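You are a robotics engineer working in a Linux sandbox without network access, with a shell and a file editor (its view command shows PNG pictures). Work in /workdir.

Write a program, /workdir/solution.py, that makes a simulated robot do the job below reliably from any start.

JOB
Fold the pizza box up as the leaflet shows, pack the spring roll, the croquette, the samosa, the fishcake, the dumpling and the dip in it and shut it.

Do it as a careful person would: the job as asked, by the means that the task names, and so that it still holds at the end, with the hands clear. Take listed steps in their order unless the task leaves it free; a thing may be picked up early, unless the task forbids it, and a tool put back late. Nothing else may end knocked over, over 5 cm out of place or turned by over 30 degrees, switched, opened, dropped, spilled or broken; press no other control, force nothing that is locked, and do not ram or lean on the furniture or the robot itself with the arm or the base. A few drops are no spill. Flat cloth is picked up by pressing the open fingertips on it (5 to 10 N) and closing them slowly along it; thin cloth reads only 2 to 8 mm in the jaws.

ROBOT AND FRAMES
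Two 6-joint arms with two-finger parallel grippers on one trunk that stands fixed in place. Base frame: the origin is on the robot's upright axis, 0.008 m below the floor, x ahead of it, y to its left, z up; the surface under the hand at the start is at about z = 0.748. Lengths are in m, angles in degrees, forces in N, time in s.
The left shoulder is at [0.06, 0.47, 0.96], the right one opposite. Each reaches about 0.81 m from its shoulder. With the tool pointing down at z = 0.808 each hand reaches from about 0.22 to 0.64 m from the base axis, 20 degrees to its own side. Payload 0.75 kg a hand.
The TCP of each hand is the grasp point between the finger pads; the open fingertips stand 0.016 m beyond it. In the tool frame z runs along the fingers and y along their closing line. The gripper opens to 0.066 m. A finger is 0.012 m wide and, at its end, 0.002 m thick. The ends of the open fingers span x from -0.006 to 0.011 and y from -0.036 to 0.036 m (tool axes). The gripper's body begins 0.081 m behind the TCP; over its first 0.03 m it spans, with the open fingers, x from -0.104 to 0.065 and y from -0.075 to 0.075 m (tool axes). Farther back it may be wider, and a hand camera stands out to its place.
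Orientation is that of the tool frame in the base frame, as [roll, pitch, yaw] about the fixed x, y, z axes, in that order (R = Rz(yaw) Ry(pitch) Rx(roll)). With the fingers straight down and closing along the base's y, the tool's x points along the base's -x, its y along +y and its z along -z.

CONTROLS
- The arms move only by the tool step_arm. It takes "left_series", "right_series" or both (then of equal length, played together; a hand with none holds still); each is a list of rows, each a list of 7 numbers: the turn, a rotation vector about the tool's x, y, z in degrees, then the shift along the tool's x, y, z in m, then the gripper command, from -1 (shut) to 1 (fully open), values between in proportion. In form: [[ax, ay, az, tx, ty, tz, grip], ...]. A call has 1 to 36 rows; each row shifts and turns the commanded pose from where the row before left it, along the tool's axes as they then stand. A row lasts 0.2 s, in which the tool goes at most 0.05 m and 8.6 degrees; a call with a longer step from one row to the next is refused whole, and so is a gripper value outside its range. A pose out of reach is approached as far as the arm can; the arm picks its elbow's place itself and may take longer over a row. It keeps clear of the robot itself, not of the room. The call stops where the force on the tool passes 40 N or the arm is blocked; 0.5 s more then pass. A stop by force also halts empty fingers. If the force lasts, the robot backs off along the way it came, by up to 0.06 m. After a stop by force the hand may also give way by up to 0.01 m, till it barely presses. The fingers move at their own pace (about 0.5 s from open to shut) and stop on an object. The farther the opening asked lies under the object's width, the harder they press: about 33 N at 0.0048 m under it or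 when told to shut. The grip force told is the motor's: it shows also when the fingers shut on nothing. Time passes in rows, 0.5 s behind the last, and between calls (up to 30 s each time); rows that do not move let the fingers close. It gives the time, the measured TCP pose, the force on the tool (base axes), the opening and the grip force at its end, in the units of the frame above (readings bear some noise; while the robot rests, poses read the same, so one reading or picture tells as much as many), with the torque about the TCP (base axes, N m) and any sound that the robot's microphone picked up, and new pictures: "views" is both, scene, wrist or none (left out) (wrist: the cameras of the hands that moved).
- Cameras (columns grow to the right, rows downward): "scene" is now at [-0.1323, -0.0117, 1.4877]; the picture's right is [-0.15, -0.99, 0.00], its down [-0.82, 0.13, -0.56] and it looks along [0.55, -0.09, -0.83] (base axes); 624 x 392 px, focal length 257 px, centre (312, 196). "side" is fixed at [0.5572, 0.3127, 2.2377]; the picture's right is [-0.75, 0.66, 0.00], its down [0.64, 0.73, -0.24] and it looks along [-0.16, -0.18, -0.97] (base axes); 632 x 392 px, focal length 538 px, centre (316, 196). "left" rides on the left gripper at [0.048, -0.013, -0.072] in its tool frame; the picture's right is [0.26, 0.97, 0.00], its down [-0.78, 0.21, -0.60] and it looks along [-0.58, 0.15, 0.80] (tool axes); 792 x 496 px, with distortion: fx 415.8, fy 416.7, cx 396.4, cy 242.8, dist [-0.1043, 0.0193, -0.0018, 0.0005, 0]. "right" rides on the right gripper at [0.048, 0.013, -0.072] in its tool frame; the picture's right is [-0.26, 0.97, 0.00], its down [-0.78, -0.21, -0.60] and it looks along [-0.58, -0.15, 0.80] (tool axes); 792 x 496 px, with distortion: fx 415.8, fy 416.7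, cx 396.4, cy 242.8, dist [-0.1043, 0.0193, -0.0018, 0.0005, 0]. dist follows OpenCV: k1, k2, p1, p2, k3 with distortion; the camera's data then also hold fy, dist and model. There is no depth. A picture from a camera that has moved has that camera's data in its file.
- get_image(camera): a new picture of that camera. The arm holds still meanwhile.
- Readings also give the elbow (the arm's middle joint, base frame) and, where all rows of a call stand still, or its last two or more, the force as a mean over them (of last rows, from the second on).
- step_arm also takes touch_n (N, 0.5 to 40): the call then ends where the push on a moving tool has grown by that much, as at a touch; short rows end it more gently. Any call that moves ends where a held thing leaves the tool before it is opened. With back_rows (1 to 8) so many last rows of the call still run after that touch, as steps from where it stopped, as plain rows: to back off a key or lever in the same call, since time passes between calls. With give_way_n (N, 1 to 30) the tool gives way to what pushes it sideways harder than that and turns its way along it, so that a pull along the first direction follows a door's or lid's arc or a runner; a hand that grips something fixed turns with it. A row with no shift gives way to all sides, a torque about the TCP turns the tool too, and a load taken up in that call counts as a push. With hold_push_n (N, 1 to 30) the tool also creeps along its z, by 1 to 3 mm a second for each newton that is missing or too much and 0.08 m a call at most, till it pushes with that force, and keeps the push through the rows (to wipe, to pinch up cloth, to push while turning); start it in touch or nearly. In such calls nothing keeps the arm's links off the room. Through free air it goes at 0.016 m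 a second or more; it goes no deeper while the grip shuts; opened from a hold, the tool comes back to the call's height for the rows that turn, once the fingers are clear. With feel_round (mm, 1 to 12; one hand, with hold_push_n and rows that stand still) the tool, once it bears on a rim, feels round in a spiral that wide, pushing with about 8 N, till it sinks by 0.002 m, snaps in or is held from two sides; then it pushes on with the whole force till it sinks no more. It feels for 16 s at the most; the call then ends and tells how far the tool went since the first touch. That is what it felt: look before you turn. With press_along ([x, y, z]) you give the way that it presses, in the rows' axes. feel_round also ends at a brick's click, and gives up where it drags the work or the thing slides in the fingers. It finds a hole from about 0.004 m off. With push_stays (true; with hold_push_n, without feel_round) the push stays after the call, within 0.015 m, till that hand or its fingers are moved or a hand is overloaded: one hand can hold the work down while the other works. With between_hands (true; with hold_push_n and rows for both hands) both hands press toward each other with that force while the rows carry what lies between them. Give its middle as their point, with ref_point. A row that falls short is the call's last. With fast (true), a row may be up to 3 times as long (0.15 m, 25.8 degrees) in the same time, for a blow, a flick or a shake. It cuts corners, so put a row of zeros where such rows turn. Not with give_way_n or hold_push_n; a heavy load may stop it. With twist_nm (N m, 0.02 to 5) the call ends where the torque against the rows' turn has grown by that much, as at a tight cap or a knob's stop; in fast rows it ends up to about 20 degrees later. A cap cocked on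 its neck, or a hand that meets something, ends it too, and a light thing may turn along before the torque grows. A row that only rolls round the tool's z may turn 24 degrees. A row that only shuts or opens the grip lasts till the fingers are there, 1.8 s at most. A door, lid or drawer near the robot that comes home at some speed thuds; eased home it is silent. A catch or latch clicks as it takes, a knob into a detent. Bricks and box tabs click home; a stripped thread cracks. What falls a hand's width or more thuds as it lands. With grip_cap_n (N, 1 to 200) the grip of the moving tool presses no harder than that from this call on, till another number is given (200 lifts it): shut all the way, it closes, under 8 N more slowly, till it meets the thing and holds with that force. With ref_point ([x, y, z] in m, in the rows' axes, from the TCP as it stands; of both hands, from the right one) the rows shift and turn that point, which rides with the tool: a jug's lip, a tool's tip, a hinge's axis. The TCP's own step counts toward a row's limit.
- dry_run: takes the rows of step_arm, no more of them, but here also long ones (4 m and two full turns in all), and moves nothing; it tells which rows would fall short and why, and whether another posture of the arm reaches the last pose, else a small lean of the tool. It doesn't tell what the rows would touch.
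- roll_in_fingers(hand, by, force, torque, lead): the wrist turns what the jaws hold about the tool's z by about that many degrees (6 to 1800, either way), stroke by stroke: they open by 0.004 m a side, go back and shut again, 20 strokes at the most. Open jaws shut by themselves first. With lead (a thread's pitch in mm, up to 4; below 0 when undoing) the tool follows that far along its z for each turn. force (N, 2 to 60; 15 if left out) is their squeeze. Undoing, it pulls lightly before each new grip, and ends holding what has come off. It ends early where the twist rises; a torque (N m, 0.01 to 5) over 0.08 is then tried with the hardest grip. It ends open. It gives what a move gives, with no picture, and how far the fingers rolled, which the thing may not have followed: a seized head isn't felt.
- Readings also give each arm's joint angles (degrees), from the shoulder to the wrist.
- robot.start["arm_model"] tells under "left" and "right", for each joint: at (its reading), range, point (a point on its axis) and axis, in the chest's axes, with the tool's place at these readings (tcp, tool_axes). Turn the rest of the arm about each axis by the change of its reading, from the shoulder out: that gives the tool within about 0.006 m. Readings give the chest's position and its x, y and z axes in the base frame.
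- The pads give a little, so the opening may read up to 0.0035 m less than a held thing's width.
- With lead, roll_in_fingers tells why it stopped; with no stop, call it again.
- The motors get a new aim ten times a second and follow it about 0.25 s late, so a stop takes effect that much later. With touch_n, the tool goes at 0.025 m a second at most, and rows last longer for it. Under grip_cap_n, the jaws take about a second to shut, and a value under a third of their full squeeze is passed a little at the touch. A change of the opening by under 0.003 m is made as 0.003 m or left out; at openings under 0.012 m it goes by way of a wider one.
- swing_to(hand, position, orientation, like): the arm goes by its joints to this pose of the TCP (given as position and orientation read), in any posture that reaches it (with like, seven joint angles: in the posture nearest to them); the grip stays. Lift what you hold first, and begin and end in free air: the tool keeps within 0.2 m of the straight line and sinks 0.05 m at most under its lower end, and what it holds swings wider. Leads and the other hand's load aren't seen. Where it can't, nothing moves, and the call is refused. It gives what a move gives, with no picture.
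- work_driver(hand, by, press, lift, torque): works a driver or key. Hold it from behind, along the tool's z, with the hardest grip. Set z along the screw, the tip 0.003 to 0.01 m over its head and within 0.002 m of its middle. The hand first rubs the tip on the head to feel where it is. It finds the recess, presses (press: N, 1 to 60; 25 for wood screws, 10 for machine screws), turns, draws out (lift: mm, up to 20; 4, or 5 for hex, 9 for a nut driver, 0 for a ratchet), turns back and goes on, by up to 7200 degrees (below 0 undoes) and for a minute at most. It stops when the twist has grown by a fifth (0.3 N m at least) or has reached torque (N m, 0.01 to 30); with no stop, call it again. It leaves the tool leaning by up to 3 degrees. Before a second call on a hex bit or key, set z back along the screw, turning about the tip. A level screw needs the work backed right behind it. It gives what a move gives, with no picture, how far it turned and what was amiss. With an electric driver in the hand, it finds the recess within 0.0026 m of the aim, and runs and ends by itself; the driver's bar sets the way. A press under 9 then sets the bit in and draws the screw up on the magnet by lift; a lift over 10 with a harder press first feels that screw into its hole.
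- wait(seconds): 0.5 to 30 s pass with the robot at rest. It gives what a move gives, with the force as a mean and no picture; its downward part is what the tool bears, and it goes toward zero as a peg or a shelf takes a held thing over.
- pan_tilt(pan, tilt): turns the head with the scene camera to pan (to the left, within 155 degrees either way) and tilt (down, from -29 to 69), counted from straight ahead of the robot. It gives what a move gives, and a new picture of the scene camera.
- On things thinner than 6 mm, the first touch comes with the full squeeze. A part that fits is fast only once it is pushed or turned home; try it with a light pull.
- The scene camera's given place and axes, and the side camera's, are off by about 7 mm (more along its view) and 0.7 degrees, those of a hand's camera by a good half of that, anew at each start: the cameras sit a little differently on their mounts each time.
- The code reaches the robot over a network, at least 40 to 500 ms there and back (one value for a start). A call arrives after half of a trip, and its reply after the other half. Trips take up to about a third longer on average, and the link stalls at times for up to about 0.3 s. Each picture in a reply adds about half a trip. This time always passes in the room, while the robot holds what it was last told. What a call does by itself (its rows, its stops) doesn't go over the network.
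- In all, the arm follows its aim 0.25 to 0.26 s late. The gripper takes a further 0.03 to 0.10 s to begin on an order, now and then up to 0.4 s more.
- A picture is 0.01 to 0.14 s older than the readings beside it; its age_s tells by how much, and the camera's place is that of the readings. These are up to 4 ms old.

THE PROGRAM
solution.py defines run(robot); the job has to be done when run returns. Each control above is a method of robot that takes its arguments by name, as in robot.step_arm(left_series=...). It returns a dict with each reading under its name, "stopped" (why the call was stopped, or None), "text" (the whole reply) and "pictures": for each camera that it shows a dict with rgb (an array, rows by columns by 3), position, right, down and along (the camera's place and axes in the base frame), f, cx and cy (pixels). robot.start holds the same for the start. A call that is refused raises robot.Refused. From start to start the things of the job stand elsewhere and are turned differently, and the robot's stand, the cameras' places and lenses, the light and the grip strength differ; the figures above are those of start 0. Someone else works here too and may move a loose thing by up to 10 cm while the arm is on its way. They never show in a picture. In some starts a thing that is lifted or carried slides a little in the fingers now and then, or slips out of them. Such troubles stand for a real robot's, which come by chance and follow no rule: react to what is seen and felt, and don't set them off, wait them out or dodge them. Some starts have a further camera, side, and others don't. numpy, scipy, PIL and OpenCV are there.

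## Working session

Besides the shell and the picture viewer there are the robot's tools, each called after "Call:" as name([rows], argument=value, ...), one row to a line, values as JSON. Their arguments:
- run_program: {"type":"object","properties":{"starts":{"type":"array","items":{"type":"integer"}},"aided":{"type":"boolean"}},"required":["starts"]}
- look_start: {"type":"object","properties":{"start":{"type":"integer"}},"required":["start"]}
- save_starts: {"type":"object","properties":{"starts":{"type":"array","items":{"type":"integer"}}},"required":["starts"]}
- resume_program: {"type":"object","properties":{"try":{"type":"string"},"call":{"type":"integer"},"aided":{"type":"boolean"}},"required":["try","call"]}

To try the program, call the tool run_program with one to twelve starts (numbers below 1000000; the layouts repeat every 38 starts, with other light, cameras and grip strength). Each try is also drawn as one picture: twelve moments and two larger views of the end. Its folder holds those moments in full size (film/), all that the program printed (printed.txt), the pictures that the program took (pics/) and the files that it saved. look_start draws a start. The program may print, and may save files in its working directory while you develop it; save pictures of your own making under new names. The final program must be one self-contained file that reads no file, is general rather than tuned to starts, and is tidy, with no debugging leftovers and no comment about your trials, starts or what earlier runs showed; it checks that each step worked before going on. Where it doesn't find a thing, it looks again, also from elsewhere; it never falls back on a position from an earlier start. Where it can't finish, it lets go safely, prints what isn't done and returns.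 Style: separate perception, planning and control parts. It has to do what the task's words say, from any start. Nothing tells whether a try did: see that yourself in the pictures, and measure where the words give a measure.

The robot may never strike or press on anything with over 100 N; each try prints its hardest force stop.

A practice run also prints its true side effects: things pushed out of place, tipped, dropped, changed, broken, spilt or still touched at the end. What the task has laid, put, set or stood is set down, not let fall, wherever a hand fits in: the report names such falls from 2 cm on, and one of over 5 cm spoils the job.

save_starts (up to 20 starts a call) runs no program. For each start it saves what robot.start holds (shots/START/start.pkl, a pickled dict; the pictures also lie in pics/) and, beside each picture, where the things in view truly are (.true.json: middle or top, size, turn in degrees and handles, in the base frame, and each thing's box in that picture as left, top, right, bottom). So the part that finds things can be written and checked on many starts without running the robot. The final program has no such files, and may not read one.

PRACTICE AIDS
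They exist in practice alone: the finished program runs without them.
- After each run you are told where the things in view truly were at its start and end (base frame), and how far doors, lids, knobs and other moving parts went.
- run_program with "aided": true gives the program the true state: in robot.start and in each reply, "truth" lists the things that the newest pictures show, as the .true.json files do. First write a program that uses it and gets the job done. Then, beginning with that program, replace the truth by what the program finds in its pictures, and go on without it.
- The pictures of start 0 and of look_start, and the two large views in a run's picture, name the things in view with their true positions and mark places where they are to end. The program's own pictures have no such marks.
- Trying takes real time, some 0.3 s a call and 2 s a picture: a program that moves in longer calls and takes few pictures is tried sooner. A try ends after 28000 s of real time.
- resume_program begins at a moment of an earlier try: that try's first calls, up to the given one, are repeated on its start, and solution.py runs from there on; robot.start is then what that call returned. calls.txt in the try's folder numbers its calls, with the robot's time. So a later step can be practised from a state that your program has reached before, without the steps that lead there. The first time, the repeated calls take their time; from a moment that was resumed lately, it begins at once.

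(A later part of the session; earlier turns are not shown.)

```bash
cd /workdir; ls; wc -l src/*; cat src/e_arm.py
```

```text
__pycache__
calls.py
dev
fr.sh
mk.sh
mont.py
old
out.sh
ov.sh
pics
runs
seg.sh
shots
solution.py
src
st.sh
start0
summ.py
   168 src/a_geom.py
   251 src/b_model.py
   533 src/c_see.py
   516 src/d_plan.py
   102 src/d_zfood.py
   212 src/e_arm.py
   235 src/f_bench.py
   229 src/g_fold.py
    76 src/h_lid.py
   119 src/i_food.py
   106 src/j_shut.py
    36 src/y_run.py
    97 src/z_dev.py
  2680 total
# ===========================================================================
# Control: the arms
# ===========================================================================

JOINT_STIFFNESS = np.array([80, 220, 200, 80, 100, 20])  # N m a radian
MOST_ROWS = 36
MOST_TRIM = 3  # degrees
FULL_SQUEEZE = 200  # as a cap, this leaves the jaws all their strength
EMPTY_GAP = 0.0008  # jaws that read less than this hold nothing


class Rig:
    """The robot's arms and cameras, and its newest readings."""

    def __init__(self, robot):
        self.robot, self.reply, self.calibration = robot, robot.start, Calibration()
        self.arms = {side: Arm(self, side) for side in HANDS}
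        self.clicks = 0

    def call(self, control, **arguments):
        try:
            reply = getattr(self.robot, control)(**arguments)
        except self.robot.Refused as refusal:
            raise Setback(f"the robot refused {control}: {refusal}") from refusal
        self.clicks += reply.get("heard", "").count("click")
        return reply

    def wait(self, seconds):
        self.reply = self.call("wait", seconds=seconds)

    def views(self, cameras):
        self.wait(0.5)
        return [View(self.reply | self.call("get_image", camera=camera), camera, self.calibration) for camera in cameras]


class Arm:
    """Moves the true fingertips of one soft arm, allowing for sag, friction and wanted forces."""

    def __init__(self, rig, side):
        self.rig, self.side = rig, side
        self.trim = np.zeros(6)  # what is left of the following error, learnt on the way
        self.heading = np.zeros(6)  # the way each joint last turned, from -1 to 1
        self.force, self.finger = np.zeros(3), 0
        self.gap_asked = FULL_GAP
        self.carrying = False  # whether it matters if a thing leaves the jaws
        self.stops = 0
        self.goal = self.read()  # joint angles as they should read
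        self.command = forward(side, self.goal + self.give(self.goal)[0]) @ inverse(TIP)
        if np.linalg.norm(step_of(DOWN @ self.command)[:3]) < 3:
            self.command[:3, :3] = DOWN[:3, :3]

    def read(self):
        return read_joints(self.rig.reply, self.side)

    @property
    def offsets(self):
        return self.rig.calibration.offsets[self.side]

    @property
    def joints(self):
        return self.goal + self.offsets

    @property
    def aim(self):
        return forward(self.side, self.joints)

    @property
    def hand(self):
        return forward(self.side, self.read() + self.offsets)

    @property
    def gap(self):
        return self.rig.reply[f"{self.side}_finger_gap"]

    @property
    def balls(self):
        return arm_balls(self.side, self.joints, self.gap)

    def fingertip(self, finger):
        return place(self.hand @ shift(y=finger * self.gap / 2))

    def finger_toward(self, direction):
        return np.sign(self.aim[:3, 1] @ direction)

    def give(self, q):
        """Lead that each joint needs against the arm's weight, and against its friction."""
        elbow, wrist, hand = arm_chain(self.side, q)
        load = (8.7 * elbow + 8.9 * wrist + 2.9 * place(hand) - 20.5 * SHOULDER[self.side]) @ turn(Z, q[0])[:3, 0]
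        return np.array([0, 0.4 - 0.24 * load, -0.3, 0, 0, 0]), np.array([0.33, 0.11 * abs(load), 0.42, 0.05, 0.07, 0.3])

    def rows_to(self, q):
        """Rows that bring the read joint angles to q while the fingertips exert the present force."""
        self.heading = np.clip(self.heading + (q - self.goal) / 0.25, -1, 1)
        self.goal = q
        sag, friction = self.give(q)
        lead = friction * self.heading
        if self.force.any():
            points = place(forward(self.side, q + np.eye(7, 6) / 100) @ shift(y=self.finger * self.gap / 2))
            push = np.degrees((points[:6] - points[6]) @ self.force / np.radians(0.01) / JOINT_STIFFNESS)
            lead = push + np.where(lead * push < 0, lead * np.exp(-(push / friction) ** 2), lead)
        rows, ahead = [], np.minimum(q + sag + lead + self.trim, JOINT_STOPS)
        for pose in between(self.command, forward(self.side, ahead) @ inverse(TIP), 0.049, 8.5):
            rows.append([*step_of(inverse(self.command) @ pose).tolist(), 2 * self.gap_asked / FULL_GAP - 1])
            self.command = pose
        return rows

    def follow(self, path, gap=None, squeeze=None, push=None, finger=None):
        """Goes through true joint angles.

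        The jaws go to the gap with the squeeze (N) at most. The push (N, base axes) is built up on the way,
        at the finger on that side of the tool's y axis or, with 0, at both. What is left out stays as it was.
        """
        self.gap_asked = self.gap_asked if gap is None else float(np.clip(gap, 0, FULL_GAP))
        self.finger = self.finger if finger is None else finger
        options = {} if squeeze is None else {"grip_cap_n": float(squeeze)}
        steps = list(zip(path, np.linspace(self.force, self.force if push is None else push, len(path) + 1)[1:]))
        while steps:
            rows, sources = [], []
            for i, (q, self.force) in enumerate(steps):
                rows += self.rows_to(q - self.offsets)
                sources += [i] * (len(rows) - len(sources))
                if len(rows) > MOST_ROWS - 4:
                    break
            self.rig.reply = reply = self.rig.call("step_arm", **{f"{self.side}_series": rows}, **options)
            trouble = reply["stopped"]
            if not trouble:
                steps = steps[sources[-1] + 1:]
                continue
            self.take_stock()
            if self.carrying or "left the tool" not in trouble:
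                self.force, self.stops = np.zeros(3), self.stops + 1
                raise Setback(f"the {self.side} arm was {trouble}")
            steps = steps[sources[min(int(re.search(r"row (\d+)", trouble)[1]), len(rows)) - 1]:]

    def take_stock(self):
        """At a stop the robot commands the pose that it measures, from which the shoulder then sags."""
        self.goal = self.read()
        self.command = forward(self.side, self.goal + self.give(self.goal)[0] * (0, 0.68, 0, 0, 0, 0)) @ inverse(TIP)
        self.trim = np.zeros(6)

    def take_bearings(self):
        """Learns the following error in free air. One that is too large for sag means that a command was cut short."""
        self.trim += self.goal - self.read()
        if abs(self.trim).max() > MOST_TRIM:
            sag, friction = self.give(self.read())
            self.command = forward(self.side, self.read() + sag + friction * self.heading) @ inverse(TIP)
            self.trim = np.zeros(6)

    def move(self, *poses, metres=0.02, degrees=5, **options):
        """Goes straight from pose to pose, by at most the given metres and degrees a row."""
        steps = [step for pair in zip((self.aim, *poses), poses) for step in between(*pair, metres, degrees)]
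        path = joints_for(self.side, np.array(steps))
        if joint_margin(path - self.offsets).min() < -4:
            raise Setback(f"a pose is out of the {self.side} arm's reach")
        self.follow(path, **options)

    def back_off(self, distance, **options):
        self.move(self.aim @ shift(z=-distance), **options)

    def stay(self, rows=3, **options):
        self.follow([self.joints] * rows, **options)

    @property
    def lag(self):
        return np.linalg.norm(place(self.hand) - place(self.aim))

    def is_held_up(self, by):
        return place(self.hand)[2] > place(self.aim)[2] + by

    def settle(self, within=0.0015):
        """Takes up the following error, unless the hand turns out to rest on something."""
        trim, first_lag = self.trim, self.lag
        for _ in range(4):
            if self.lag < within:
                return
            lag = self.goal - self.read()
            self.trim = np.clip(self.trim + lag * [0.8, 0.8, 0.8, 0.5, 0.5, 0.5], -MOST_TRIM, MOST_TRIM)
            self.heading = np.clip(self.heading + lag / 0.15, -1, 1)
            self.stay(1)
        if self.lag > max(0.75 * first_lag, 0.003):
            dbg('blocked settle',mm(first_lag),mm(self.lag)) #DBG
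            self.trim = trim

    def press(self, push, finger=0):
        """Builds up a push on what the fingertips touch, at the depth where they are found to bear."""
        self.stay(push=0.4 * push, finger=finger)
        short = (self.fingertip(finger) - place(self.aim @ shift(y=finger * self.gap / 2))) @ unit(push)
        self.move(*[shift(*short * unit(push)) @ self.aim] * 3, push=push)
        missing = (push + self.rig.reply[f"{self.side}_wrist_force"]) @ unit(push)
        if missing > 3:
            self.stay(push=push + missing * unit(push))

    def shut(self, squeeze):
        """Closes the jaws till they come to rest."""
        for _ in range(6):
            before = self.gap
            self.stay(4, gap=0, squeeze=squeeze)
            if self.gap < CARD or self.gap > before - 0.0005:
                return

    def grip_card(self):
        self.shut(FULL_SQUEEZE)
        if not EMPTY_GAP < self.gap < 0.012:
            raise Setback(f"the {self.side} hand missed the card")

    def let_go(self, gap):
        """Stops pushing before the jaws open, so that the fingers neither jump nor drag."""
        if self.force.any():
            self.move(*[shift(z=0.003) @ self.aim] * 2, push=0)
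        self.stay(gap=gap)
```

```bash
cd /workdir; cat src/a_geom.py src/b_model.py
```

```text
"""Folds a flat pizza box blank, packs six foods in it and shuts it.

The parts, in this order: geometry, models of the robot and the things,
perception, planning, and control (one arm, then the job).
"""

import re
from collections import namedtuple
from contextlib import suppress
from functools import cache, cached_property, partial
from itertools import combinations, product

import cv2
import numpy as np
from scipy.ndimage import distance_transform_edt, label, map_coordinates
from scipy.optimize import least_squares
from scipy.signal import fftconvolve
from scipy.sparse.csgraph import shortest_path
from scipy.spatial import ConvexHull
from scipy.spatial.distance import cdist
from scipy.spatial.transform import Rotation


class Setback(Exception):
    """Something could not be found, planned or done."""


# ===========================================================================
# Geometry (metres and degrees; poses are 4 x 4 matrices or stacks of them)
# ===========================================================================

X, Y, Z = np.eye(3)
SAME = np.eye(4)


def unit(v):
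    v = np.asarray(v, float)
    return v / np.maximum(np.linalg.norm(v, axis=-1, keepdims=True), 1e-12)


def shift(x=0.0, y=0.0, z=0.0):
    pose = np.tile(SAME, np.broadcast(x, y, z).shape + (1, 1))
    pose[..., 0, 3], pose[..., 1, 3], pose[..., 2, 3] = x, y, z
    return pose


def turn(axis, degrees):
    x, y, z = axis
    cross = np.array([[0, -z, y, 0], [z, 0, -x, 0], [-y, x, 0, 0], [0, 0, 0, 0]])
    angle = np.radians(np.asarray(degrees, float))[..., None, None]
    return SAME + np.sin(angle) * cross + (1 - np.cos(angle)) * (cross @ cross)


def flat_pose(x, y, z, yaw):
    return shift(x, y, z) @ turn(Z, yaw)


def step_pose(step):
    """Pose from a rotation vector and a shift."""
    pose = shift(*step[3:])
    pose[:3, :3] = cv2.Rodrigues(np.radians(step[:3]))[0]
    return pose


def step_of(pose):
    return np.r_[Rotation.from_matrix(pose[:3, :3]).as_rotvec(degrees=True), pose[:3, 3]]


def axes(z, x):
    """Orientation with the given z axis whose x axis lies nearest to the given one."""
    z = unit(z)
    x = unit(x - z * np.dot(x, z))
    pose = SAME.copy()
    pose[:3, :3] = np.column_stack([x, np.cross(z, x), z])
    return pose


def inverse(pose):
    return np.linalg.inv(pose)


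def place(pose):
    return pose[..., :3, 3]


def yaw_of(pose):
    return np.degrees(np.arctan2(pose[..., 1, 0], pose[..., 0, 0]))


def apply(pose, points):
    """Takes rows of points from a frame to its parent."""
    return np.asarray(points, float) @ pose[..., :3, :3].swapaxes(-1, -2) + pose[..., None, :3, 3]


def between(start, end, metres, degrees):
    """Poses after start up to end, no farther apart than the given shift and turn."""
    step = step_of(inverse(start) @ end)
    count = int(np.ceil(max(np.linalg.norm(step[3:]) / metres, np.linalg.norm(step[:3]) / degrees, 1)))
    return [start @ step_pose(step * (i + 1) / count) for i in range(count)]


def is_near(pose, other, metres=0.02, degrees=8):
    return len(between(pose, other, metres, degrees)) == 1


def rectangle(x, y):
    return np.array([(x, -y), (x, y), (-x, y), (-x, -y)])


def circle(radius, corners=12):
    angles = np.arange(corners) * 2 * np.pi / corners
    return radius * np.column_stack([np.cos(angles), np.sin(angles)])


def at_height(outline, z):
    return np.column_stack([outline, np.full(len(outline), z)])


def rim_of(outline, spacing):
    """Points along the sides of an anticlockwise outline, and the outward direction at each."""
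    points, outward = [], []
    corners = at_height(outline, 0)
    for a, b in zip(corners, np.roll(corners, -1, 0)):
        count = int(np.linalg.norm(b - a) / spacing)
        points += [a + (b - a) * (i + 0.5) / count for i in range(count)]
        outward += [np.cross(unit(b - a), Z)] * count
    return np.reshape(points, (-1, 3)), np.reshape(outward, (-1, 3))


class Solid:
    """A convex body, given by the planes of its faces."""

    def __init__(self, planes):
        self.planes = planes

    @classmethod
    def prism(cls, outline, low, high):
        hull = ConvexHull(np.vstack([at_height(outline, low), at_height(outline, high)]))
        return cls(np.unique(hull.equations.round(7) + 0.0, axis=0))

    def at(self, frame):
        return Solid(self.planes @ inverse(frame))

    def heights(self, points):
        """How far the points lie above each face; the first axis counts the faces."""
        flat = self.planes[:, :3] @ points.reshape(-1, 3).T + self.planes[:, 3:]
        return flat.reshape(-1, *points.shape[:-1])

    def distance(self, points):
        return self.heights(points).max(0)

    def hit(self, origin, rays):
        """How far along each unit ray from the origin the body is met."""
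        closing = -self.planes[:, :3] @ rays.T
        closing[abs(closing) < 1e-12] = 1e-12
        crossing = self.heights(origin[None]) / closing
        enters = np.where(closing > 0, crossing, 0).max(0)
        leaves = np.where(closing < 0, crossing, np.inf).min(0)
        return np.where((enters < leaves) & (leaves > 0), enters, np.inf)


def depth_behind(solids, origin, points):
    """How far behind each point the line of sight first meets a solid; negative where the point is hidden."""
    ranges = np.linalg.norm(points - origin, axis=1)
    rays = (points - origin) / ranges[:, None]
    return np.min([solid.hit(origin, rays) for solid in solids], axis=0) - ranges


# ===========================================================================
# Model: the robot
# ===========================================================================
# Hand poses are those of the point midway between the fingertips, with the tool's axes.

HANDS = ("left", "right")
OTHER = {"left": "right", "right": "left"}
SIGN = {"left": 1, "right": -1, "near": -1, "far": 1}
SHOULDER = {side: np.array([0.06, 0.47 * SIGN[side], 0.96]) for side in HANDS}
UPPER_ARM, FOREARM = np.array([0.0595, 0, 0.3]), 0.3
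CROOK = np.degrees(np.arctan2(UPPER_ARM[0], UPPER_ARM[2]))
TIP = shift(0.0027, 0, 0.016)  # the fingertips in the tool frame
WRIST_TO_TIP = shift(z=0.1997) @ TIP
FULL_GAP = 0.066
DOWN = turn(Y, 180)
JOINT_LOW = np.array([-170, -100, CROOK + 12, -170, 10, -174])  # short of the stops and of singular postures
JOINT_HIGH = np.array([170, 69.5, 172, 170, 125, 174])
JOINT_STOPS = np.array([174.5, 69.8, 177, 174.5, 125.7, 174.5])
CAMERA_MOUNT = {side: shift(0.0457, -0.0127 * SIGN[side], -0.0885)
                @ axes((-0.5767, 0.1527 * SIGN[side], 0.8026), np.array([0.2559 * SIGN[side], 0.9667, 0]))
                for side in HANDS}

# Balls (x, y, z, radius) that fill the hand; those of a finger ride on its jaw.
FINGER_BALLS = np.array([(0, 0.001, -0.003, 0.003), (0, 0.002, -0.015, 0.006)] + [
    (s * x, y, z, r) for s in (1, -1)
    for x, y, z, r in ((0.007, 0.005, -0.03, 0.007), (0.011, 0.01, -0.046, 0.009), (0.015, 0.015, -0.066, 0.013))])
HAND_BALLS = np.vstack([
    FINGER_BALLS, FINGER_BALLS * [1, -1, 1, 1],
    [(x, s * y, z, 0.014) for x in (-0.012, 0.012) for s in (1, -1) for y, z in ((0.025, -0.1), (0.064, -0.108))],
    [(0.051, 0.012, -0.101, 0.013), (0.051, -0.012, -0.101, 0.013), (-0.092, 0, -0.136, 0.03),
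     (-0.02, 0, -0.136, 0.033), (0, 0, -0.175, 0.043), (0, 0, -0.216, 0.04)]])
BALL_JAW = np.r_[np.repeat([0.5, -0.5], len(FINGER_BALLS)), np.zeros(len(HAND_BALLS) - 2 * len(FINGER_BALLS))]
LINK_SHARES = np.linspace(0, 1, 7)[1:, None]
BALL_RADII = np.r_[HAND_BALLS[:, 3], np.full(2 * len(LINK_SHARES), 0.042)]

PLATFORM = Solid.prism([(-0.18, 0.77), (0.18, 0.77), (0.18, 0.809), (0.179, 0.81), (-0.18, 0.81)], -0.62, 0.62).at(turn(X, 90))
ROBOT_BODY = [PLATFORM] + [Solid.prism(circle(radius, 8) + SHOULDER[side][:2], 0.8, top)
                           for side in HANDS for radius, top in ((0.105, 0.9), (0.06, 1.0))]


def arm_chain(side, q):
    """Elbow, wrist and hand pose at the joint angles q."""
    q = np.moveaxis(q, -1, 0)
    elbow = shift(*SHOULDER[side]) @ turn(Z, q[0]) @ turn(Y, q[1]) @ shift(*UPPER_ARM)
    wrist = elbow @ turn(Y, q[2]) @ shift(z=FOREARM)
    return place(elbow), place(wrist), wrist @ turn(Z, q[3]) @ turn(Y, q[4]) @ turn(Z, q[5]) @ WRIST_TO_TIP


def forward(side, q):
    return arm_chain(side, q)[2]


def joints_for(side, hand):
    """Elbow-up joint angles for a hand pose; beyond its reach the elbow comes out overstretched."""
    x, y, z = np.moveaxis(place(hand @ inverse(WRIST_TO_TIP)) - SHOULDER[side], -1, 0)
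    upper = np.linalg.norm(UPPER_ARM)
    cosine = (x * x + y * y + z * z - upper ** 2 - FOREARM ** 2) / (2 * upper * FOREARM)
    bend = np.arccos(np.clip(cosine, -1, 1)) - np.arccosh(np.maximum(cosine, 1))
    lean = np.arctan2(np.hypot(x, y), z) - np.arctan2(FOREARM * np.sin(bend), upper + FOREARM * np.cos(bend))
    waist, lean, bend = np.degrees([np.arctan2(y, x), lean, bend])
    m = turn(Y, -lean - bend) @ turn(Z, -waist) @ hand
    wrist = np.degrees([np.arctan2(m[..., 1, 2], m[..., 0, 2]), np.arccos(np.clip(m[..., 2, 2], -1, 1)),
                        np.arctan2(m[..., 2, 1], -m[..., 2, 0])])
    return np.stack([waist, lean - CROOK, bend + CROOK, *wrist], -1)


def hand_balls(hand, gap):
    return apply(hand, HAND_BALLS[:, :3] + np.multiply.outer(gap, BALL_JAW)[..., None] * Y)


def arm_balls(side, q, gap):
    """Middles of the balls of BALL_RADII: hand, forearm and upper arm."""
    elbow, wrist, hand = arm_chain(side, q)
    links = [a[..., None, :] + LINK_SHARES * (b - a)[..., None, :] for a, b in ((wrist, elbow), (elbow, SHOULDER[side]))]
    return np.concatenate([hand_balls(hand, gap), *links], -2)


def read_joints(reply, side):
    """Joint angles that go with the hand pose which the motors report."""
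    roll, pitch, yaw = reply[f"{side}_orientation"]
    return joints_for(side, flat_pose(*reply[f"{side}_position"], yaw) @ turn(Y, pitch) @ turn(X, roll) @ TIP)


# ===========================================================================
# Model: the box
# ===========================================================================
# The box frame lies in the middle of the floor panel, half way through the card, with y
# toward the lid and x away from the robot. Outlines are given as on the flat blank.

CARD = 0.003
HALF_WIDTH, HALF_LENGTH, WALL_HEIGHT = 0.1015, 0.1067, 0.0514
Panel = namedtuple("Panel", "parent crease width outline solid")


def box_panels():
    panels = {}

    def add(name, parent, crease, outward, outline):
        outline = np.array(outline)[ConvexHull(outline).vertices]
        panels[name] = Panel(parent, shift(*crease) @ axes(Z, outward), ((outline - crease) @ outward[:2]).max(),
                             outline, Solid.prism(outline, -CARD / 2, CARD / 2))

    def across(name, parent, outward, inner, outer):
        add(name, parent, (0, inner[1]), outward, [(s * x, y) for x, y in (inner, outer) for s in (1, -1)])

    across("floor", None, Y, (HALF_WIDTH, -HALF_LENGTH), (HALF_WIDTH, HALF_LENGTH))
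    across("front wall", "floor", -Y, (0.103, -HALF_LENGTH), (0.103, -0.1578))
    across("wall top", "front wall", -Y, (0.103, -0.1578), (0.0985, -0.1644))
    across("inner wall", "wall top", -Y, (0.0985, -0.1644), (0.0965, -0.2127))
    across("back wall", "floor", Y, (0.102, HALF_LENGTH), (0.102, 0.158))
    across("lid", "back wall", Y, (0.0965, 0.158), (0.0965, 0.36))
    across("lid flap", "lid", Y, (0.093, 0.36), (0.083, 0.403))
    for name in "near", "far":
        s = np.array([SIGN[name], 1])
        add(f"{name} tab", "inner wall", s * (0.056, -0.2127), -Y,
            s * [(0.038, -0.2127), (0.041, -0.2155), (0.072, -0.2155), (0.075, -0.2127)])
        add(f"{name} side", "floor", s * (HALF_WIDTH, 0), s[0] * X,
            s * [(HALF_WIDTH, -0.1032), (0.1529, -0.1032), (0.1529, 0.1032), (HALF_WIDTH, 0.1032)])
        for end, e in ("front", s * (1, -1)), ("back", s):
            add(f"{name} {end} ear", f"{name} side", e * (0.1285, 0.1032), e[1] * Y,
                e * [(0.1055, 0.1032), (0.1515, 0.1032), (0.1515, 0.1415), (0.142, 0.1612), (0.1055, 0.1612)])
        add(f"{name} wing", "lid", s * (0.0965, 0.273), s[0] * X,
            s * [(0.0965, 0.163), (0.113, 0.1695), (0.122, 0.178), (0.132, 0.193), (0.141, 0.21),
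                 (0.141, 0.337), (0.0965, 0.3535)])
    return panels


PANELS = box_panels()
BLANK_OUTLINES = [panel.outline for panel in PANELS.values()]
SIDES = ("near side", "far side")
EARS = ("near front ear", "far front ear", "near back ear", "far back ear")
FRONT = ("front wall", "wall top", "inner wall")
BACK = ("back wall", "lid")
LID = (*BACK, "lid flap")
WINGS = ("far wing", "near wing")


def carried_by(names):
    """The named panels and all that hang on them."""
    found = set(names)
    for name, panel in PANELS.items():
        if panel.parent in found:
            found.add(name)
    return found


class Box:
    """Where the box is and how far each panel is folded at its crease."""

    def __init__(self, frame, angles=None):
        self.frame = frame
        self.angles = dict.fromkeys(PANELS, 0.0) | (angles or {})

    def folded(self, angles):
        return Box(self.frame, self.angles | angles)

    def placed(self, frame):
        return Box(frame, self.angles)

    def crease(self, name, angle):
        """Frame in the middle of a crease: x runs out along the panel when folded by the angle, z is its inner face."""
        panel = PANELS[name]
        return self.panel_frame(panel.parent) @ panel.crease @ turn(-Y, angle)

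    def panel_frame(self, name):
        """Takes a panel's points from the flat blank to the base frame."""
        if name == "floor":
            return self.frame
        return self.crease(name, self.angles[name]) @ inverse(PANELS[name].crease)

    @cached_property
    def frames(self):
        return np.stack(np.broadcast_arrays(*[self.panel_frame(name) for name in PANELS]), -3)

    @cached_property
    def solids(self):
        return [panel.solid.at(frame) for panel, frame in zip(PANELS.values(), self.frames)]


# ===========================================================================
# Model: the other things (frames on the surface that they stand on)
# ===========================================================================

BOARD_OUTLINE, BOARD_HEIGHT = rectangle(0.095, 0.155), 0.01
BOARD = Solid.prism(BOARD_OUTLINE, -0.05, BOARD_HEIGHT)

# The leaflet is a tent. Its frame lies in the middle of the printed face's foot, with x into the tent.
LEAFLET = Solid.prism([(0, 0), (0.193, 0), (0.0965, 0.265)], -0.21, 0.21).at(turn(X, 90))
LEAFLET_FACE = turn(Y, 20) @ axes(-X, -Y)
LEAFLET_PICTURES = [rectangle(0.0358, 0.0358) + (0.0998, 0.0493),
                    np.array([(-0.0903, 0.0135), (-0.0447, 0.0505), (-0.0443, 0.0675), (-0.108, 0.0935),
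                              (-0.154, 0.058), (-0.1545, 0.0405)]),
                    np.array([(0.153, 0.1265), (0.1875, 0.1515), (0.138, 0.1705), (0.1015, 0.1455)])]


# A food's outline and height, the share of its height where it is widest, its colour (red over blue and over green,
# as logarithms, against the table's), the turn after which it looks the same, the turn from one good grip to the next,
# the jaws' gap in such a grip, and its place in the box.
Food = namedtuple("Food", "outline height widest tint period grip_step gap slot")


def rounded_bar(length, width):
    ends = circle(width / 2) @ turn(Z, 15)[:2, :2] * (0.6, 1.035)
    return ends + np.sign(ends) * (length / 2 - 0.29 * width, 0)


def rounded_triangle(radius):
    return circle(radius, 9)[:, ::-1] * np.tile([[1], [0.67], [0.67]], (3, 1))


FOODS = {
    "spring roll": Food(rounded_bar(0.085, 0.027), 0.024, 0.5, (0.8, 0.31), 180, 180, 0.023, (-0.052, 0.035)),
    "croquette": Food(rounded_bar(0.056, 0.029), 0.026, 0.5, (1.0, 0.43), 180, 180, 0.028, (0.052, 0.02)),
    "samosa": Food(rounded_triangle(0.0305), 0.02, 0.5, (0.8, 0.24), 120, 60, 0.048, (0.004, 0.056)),
    "fishcake": Food(circle(0.0245), 0.018, 0.5, (0.8, 0.34), 1, 30, 0.046, (0.0, -0.004)),
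    "dumpling": Food(circle(0.0225), 0.026, 0.45, (0.04, 0.0), 1, 30, 0.036, (0.038, -0.046)),
    "dip": Food(circle(0.0225), 0.031, 1.0, (-0.12, 0.0), 1, 30, 0.038, (-0.038, -0.046)),
}
FOOD_SOLIDS = {name: Solid.prism(food.outline, -0.02, food.height) for name, food in FOODS.items()}


class World:
    """What is known of the things on the table."""

    def __init__(self, box, board, leaflet):
        self.box, self.board, self.leaflet = box, board, leaflet
        self.foods = {}  # frames by name
        self.table_map = None

    @property
    def table_height(self):
        return self.board[2, 3]

    def solids(self):
        return self.box.solids + [FOOD_SOLIDS[name].at(frame) for name, frame in self.foods.items()]

    def in_box(self, frame):
        return all(abs(place(inverse(self.box.frame) @ frame)[:2]) < HALF_WIDTH)

    def on_surface(self, frame):
        """The frame brought to the height of what lies under it."""
        on_board = all(abs(place(inverse(self.board) @ frame)[:2]) < BOARD_OUTLINE.max(0))
        return shift(z=self.table_height + (BOARD_HEIGHT if on_board else CARD * self.in_box(frame)) - frame[2, 3]) @ frame

    def update_box(self, box):
        """What lies in the box has moved with it."""
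        motion = box.frame @ inverse(self.box.frame)
        self.foods |= {name: motion @ frame for name, frame in self.foods.items() if self.in_box(frame)}
        self.box = box
```

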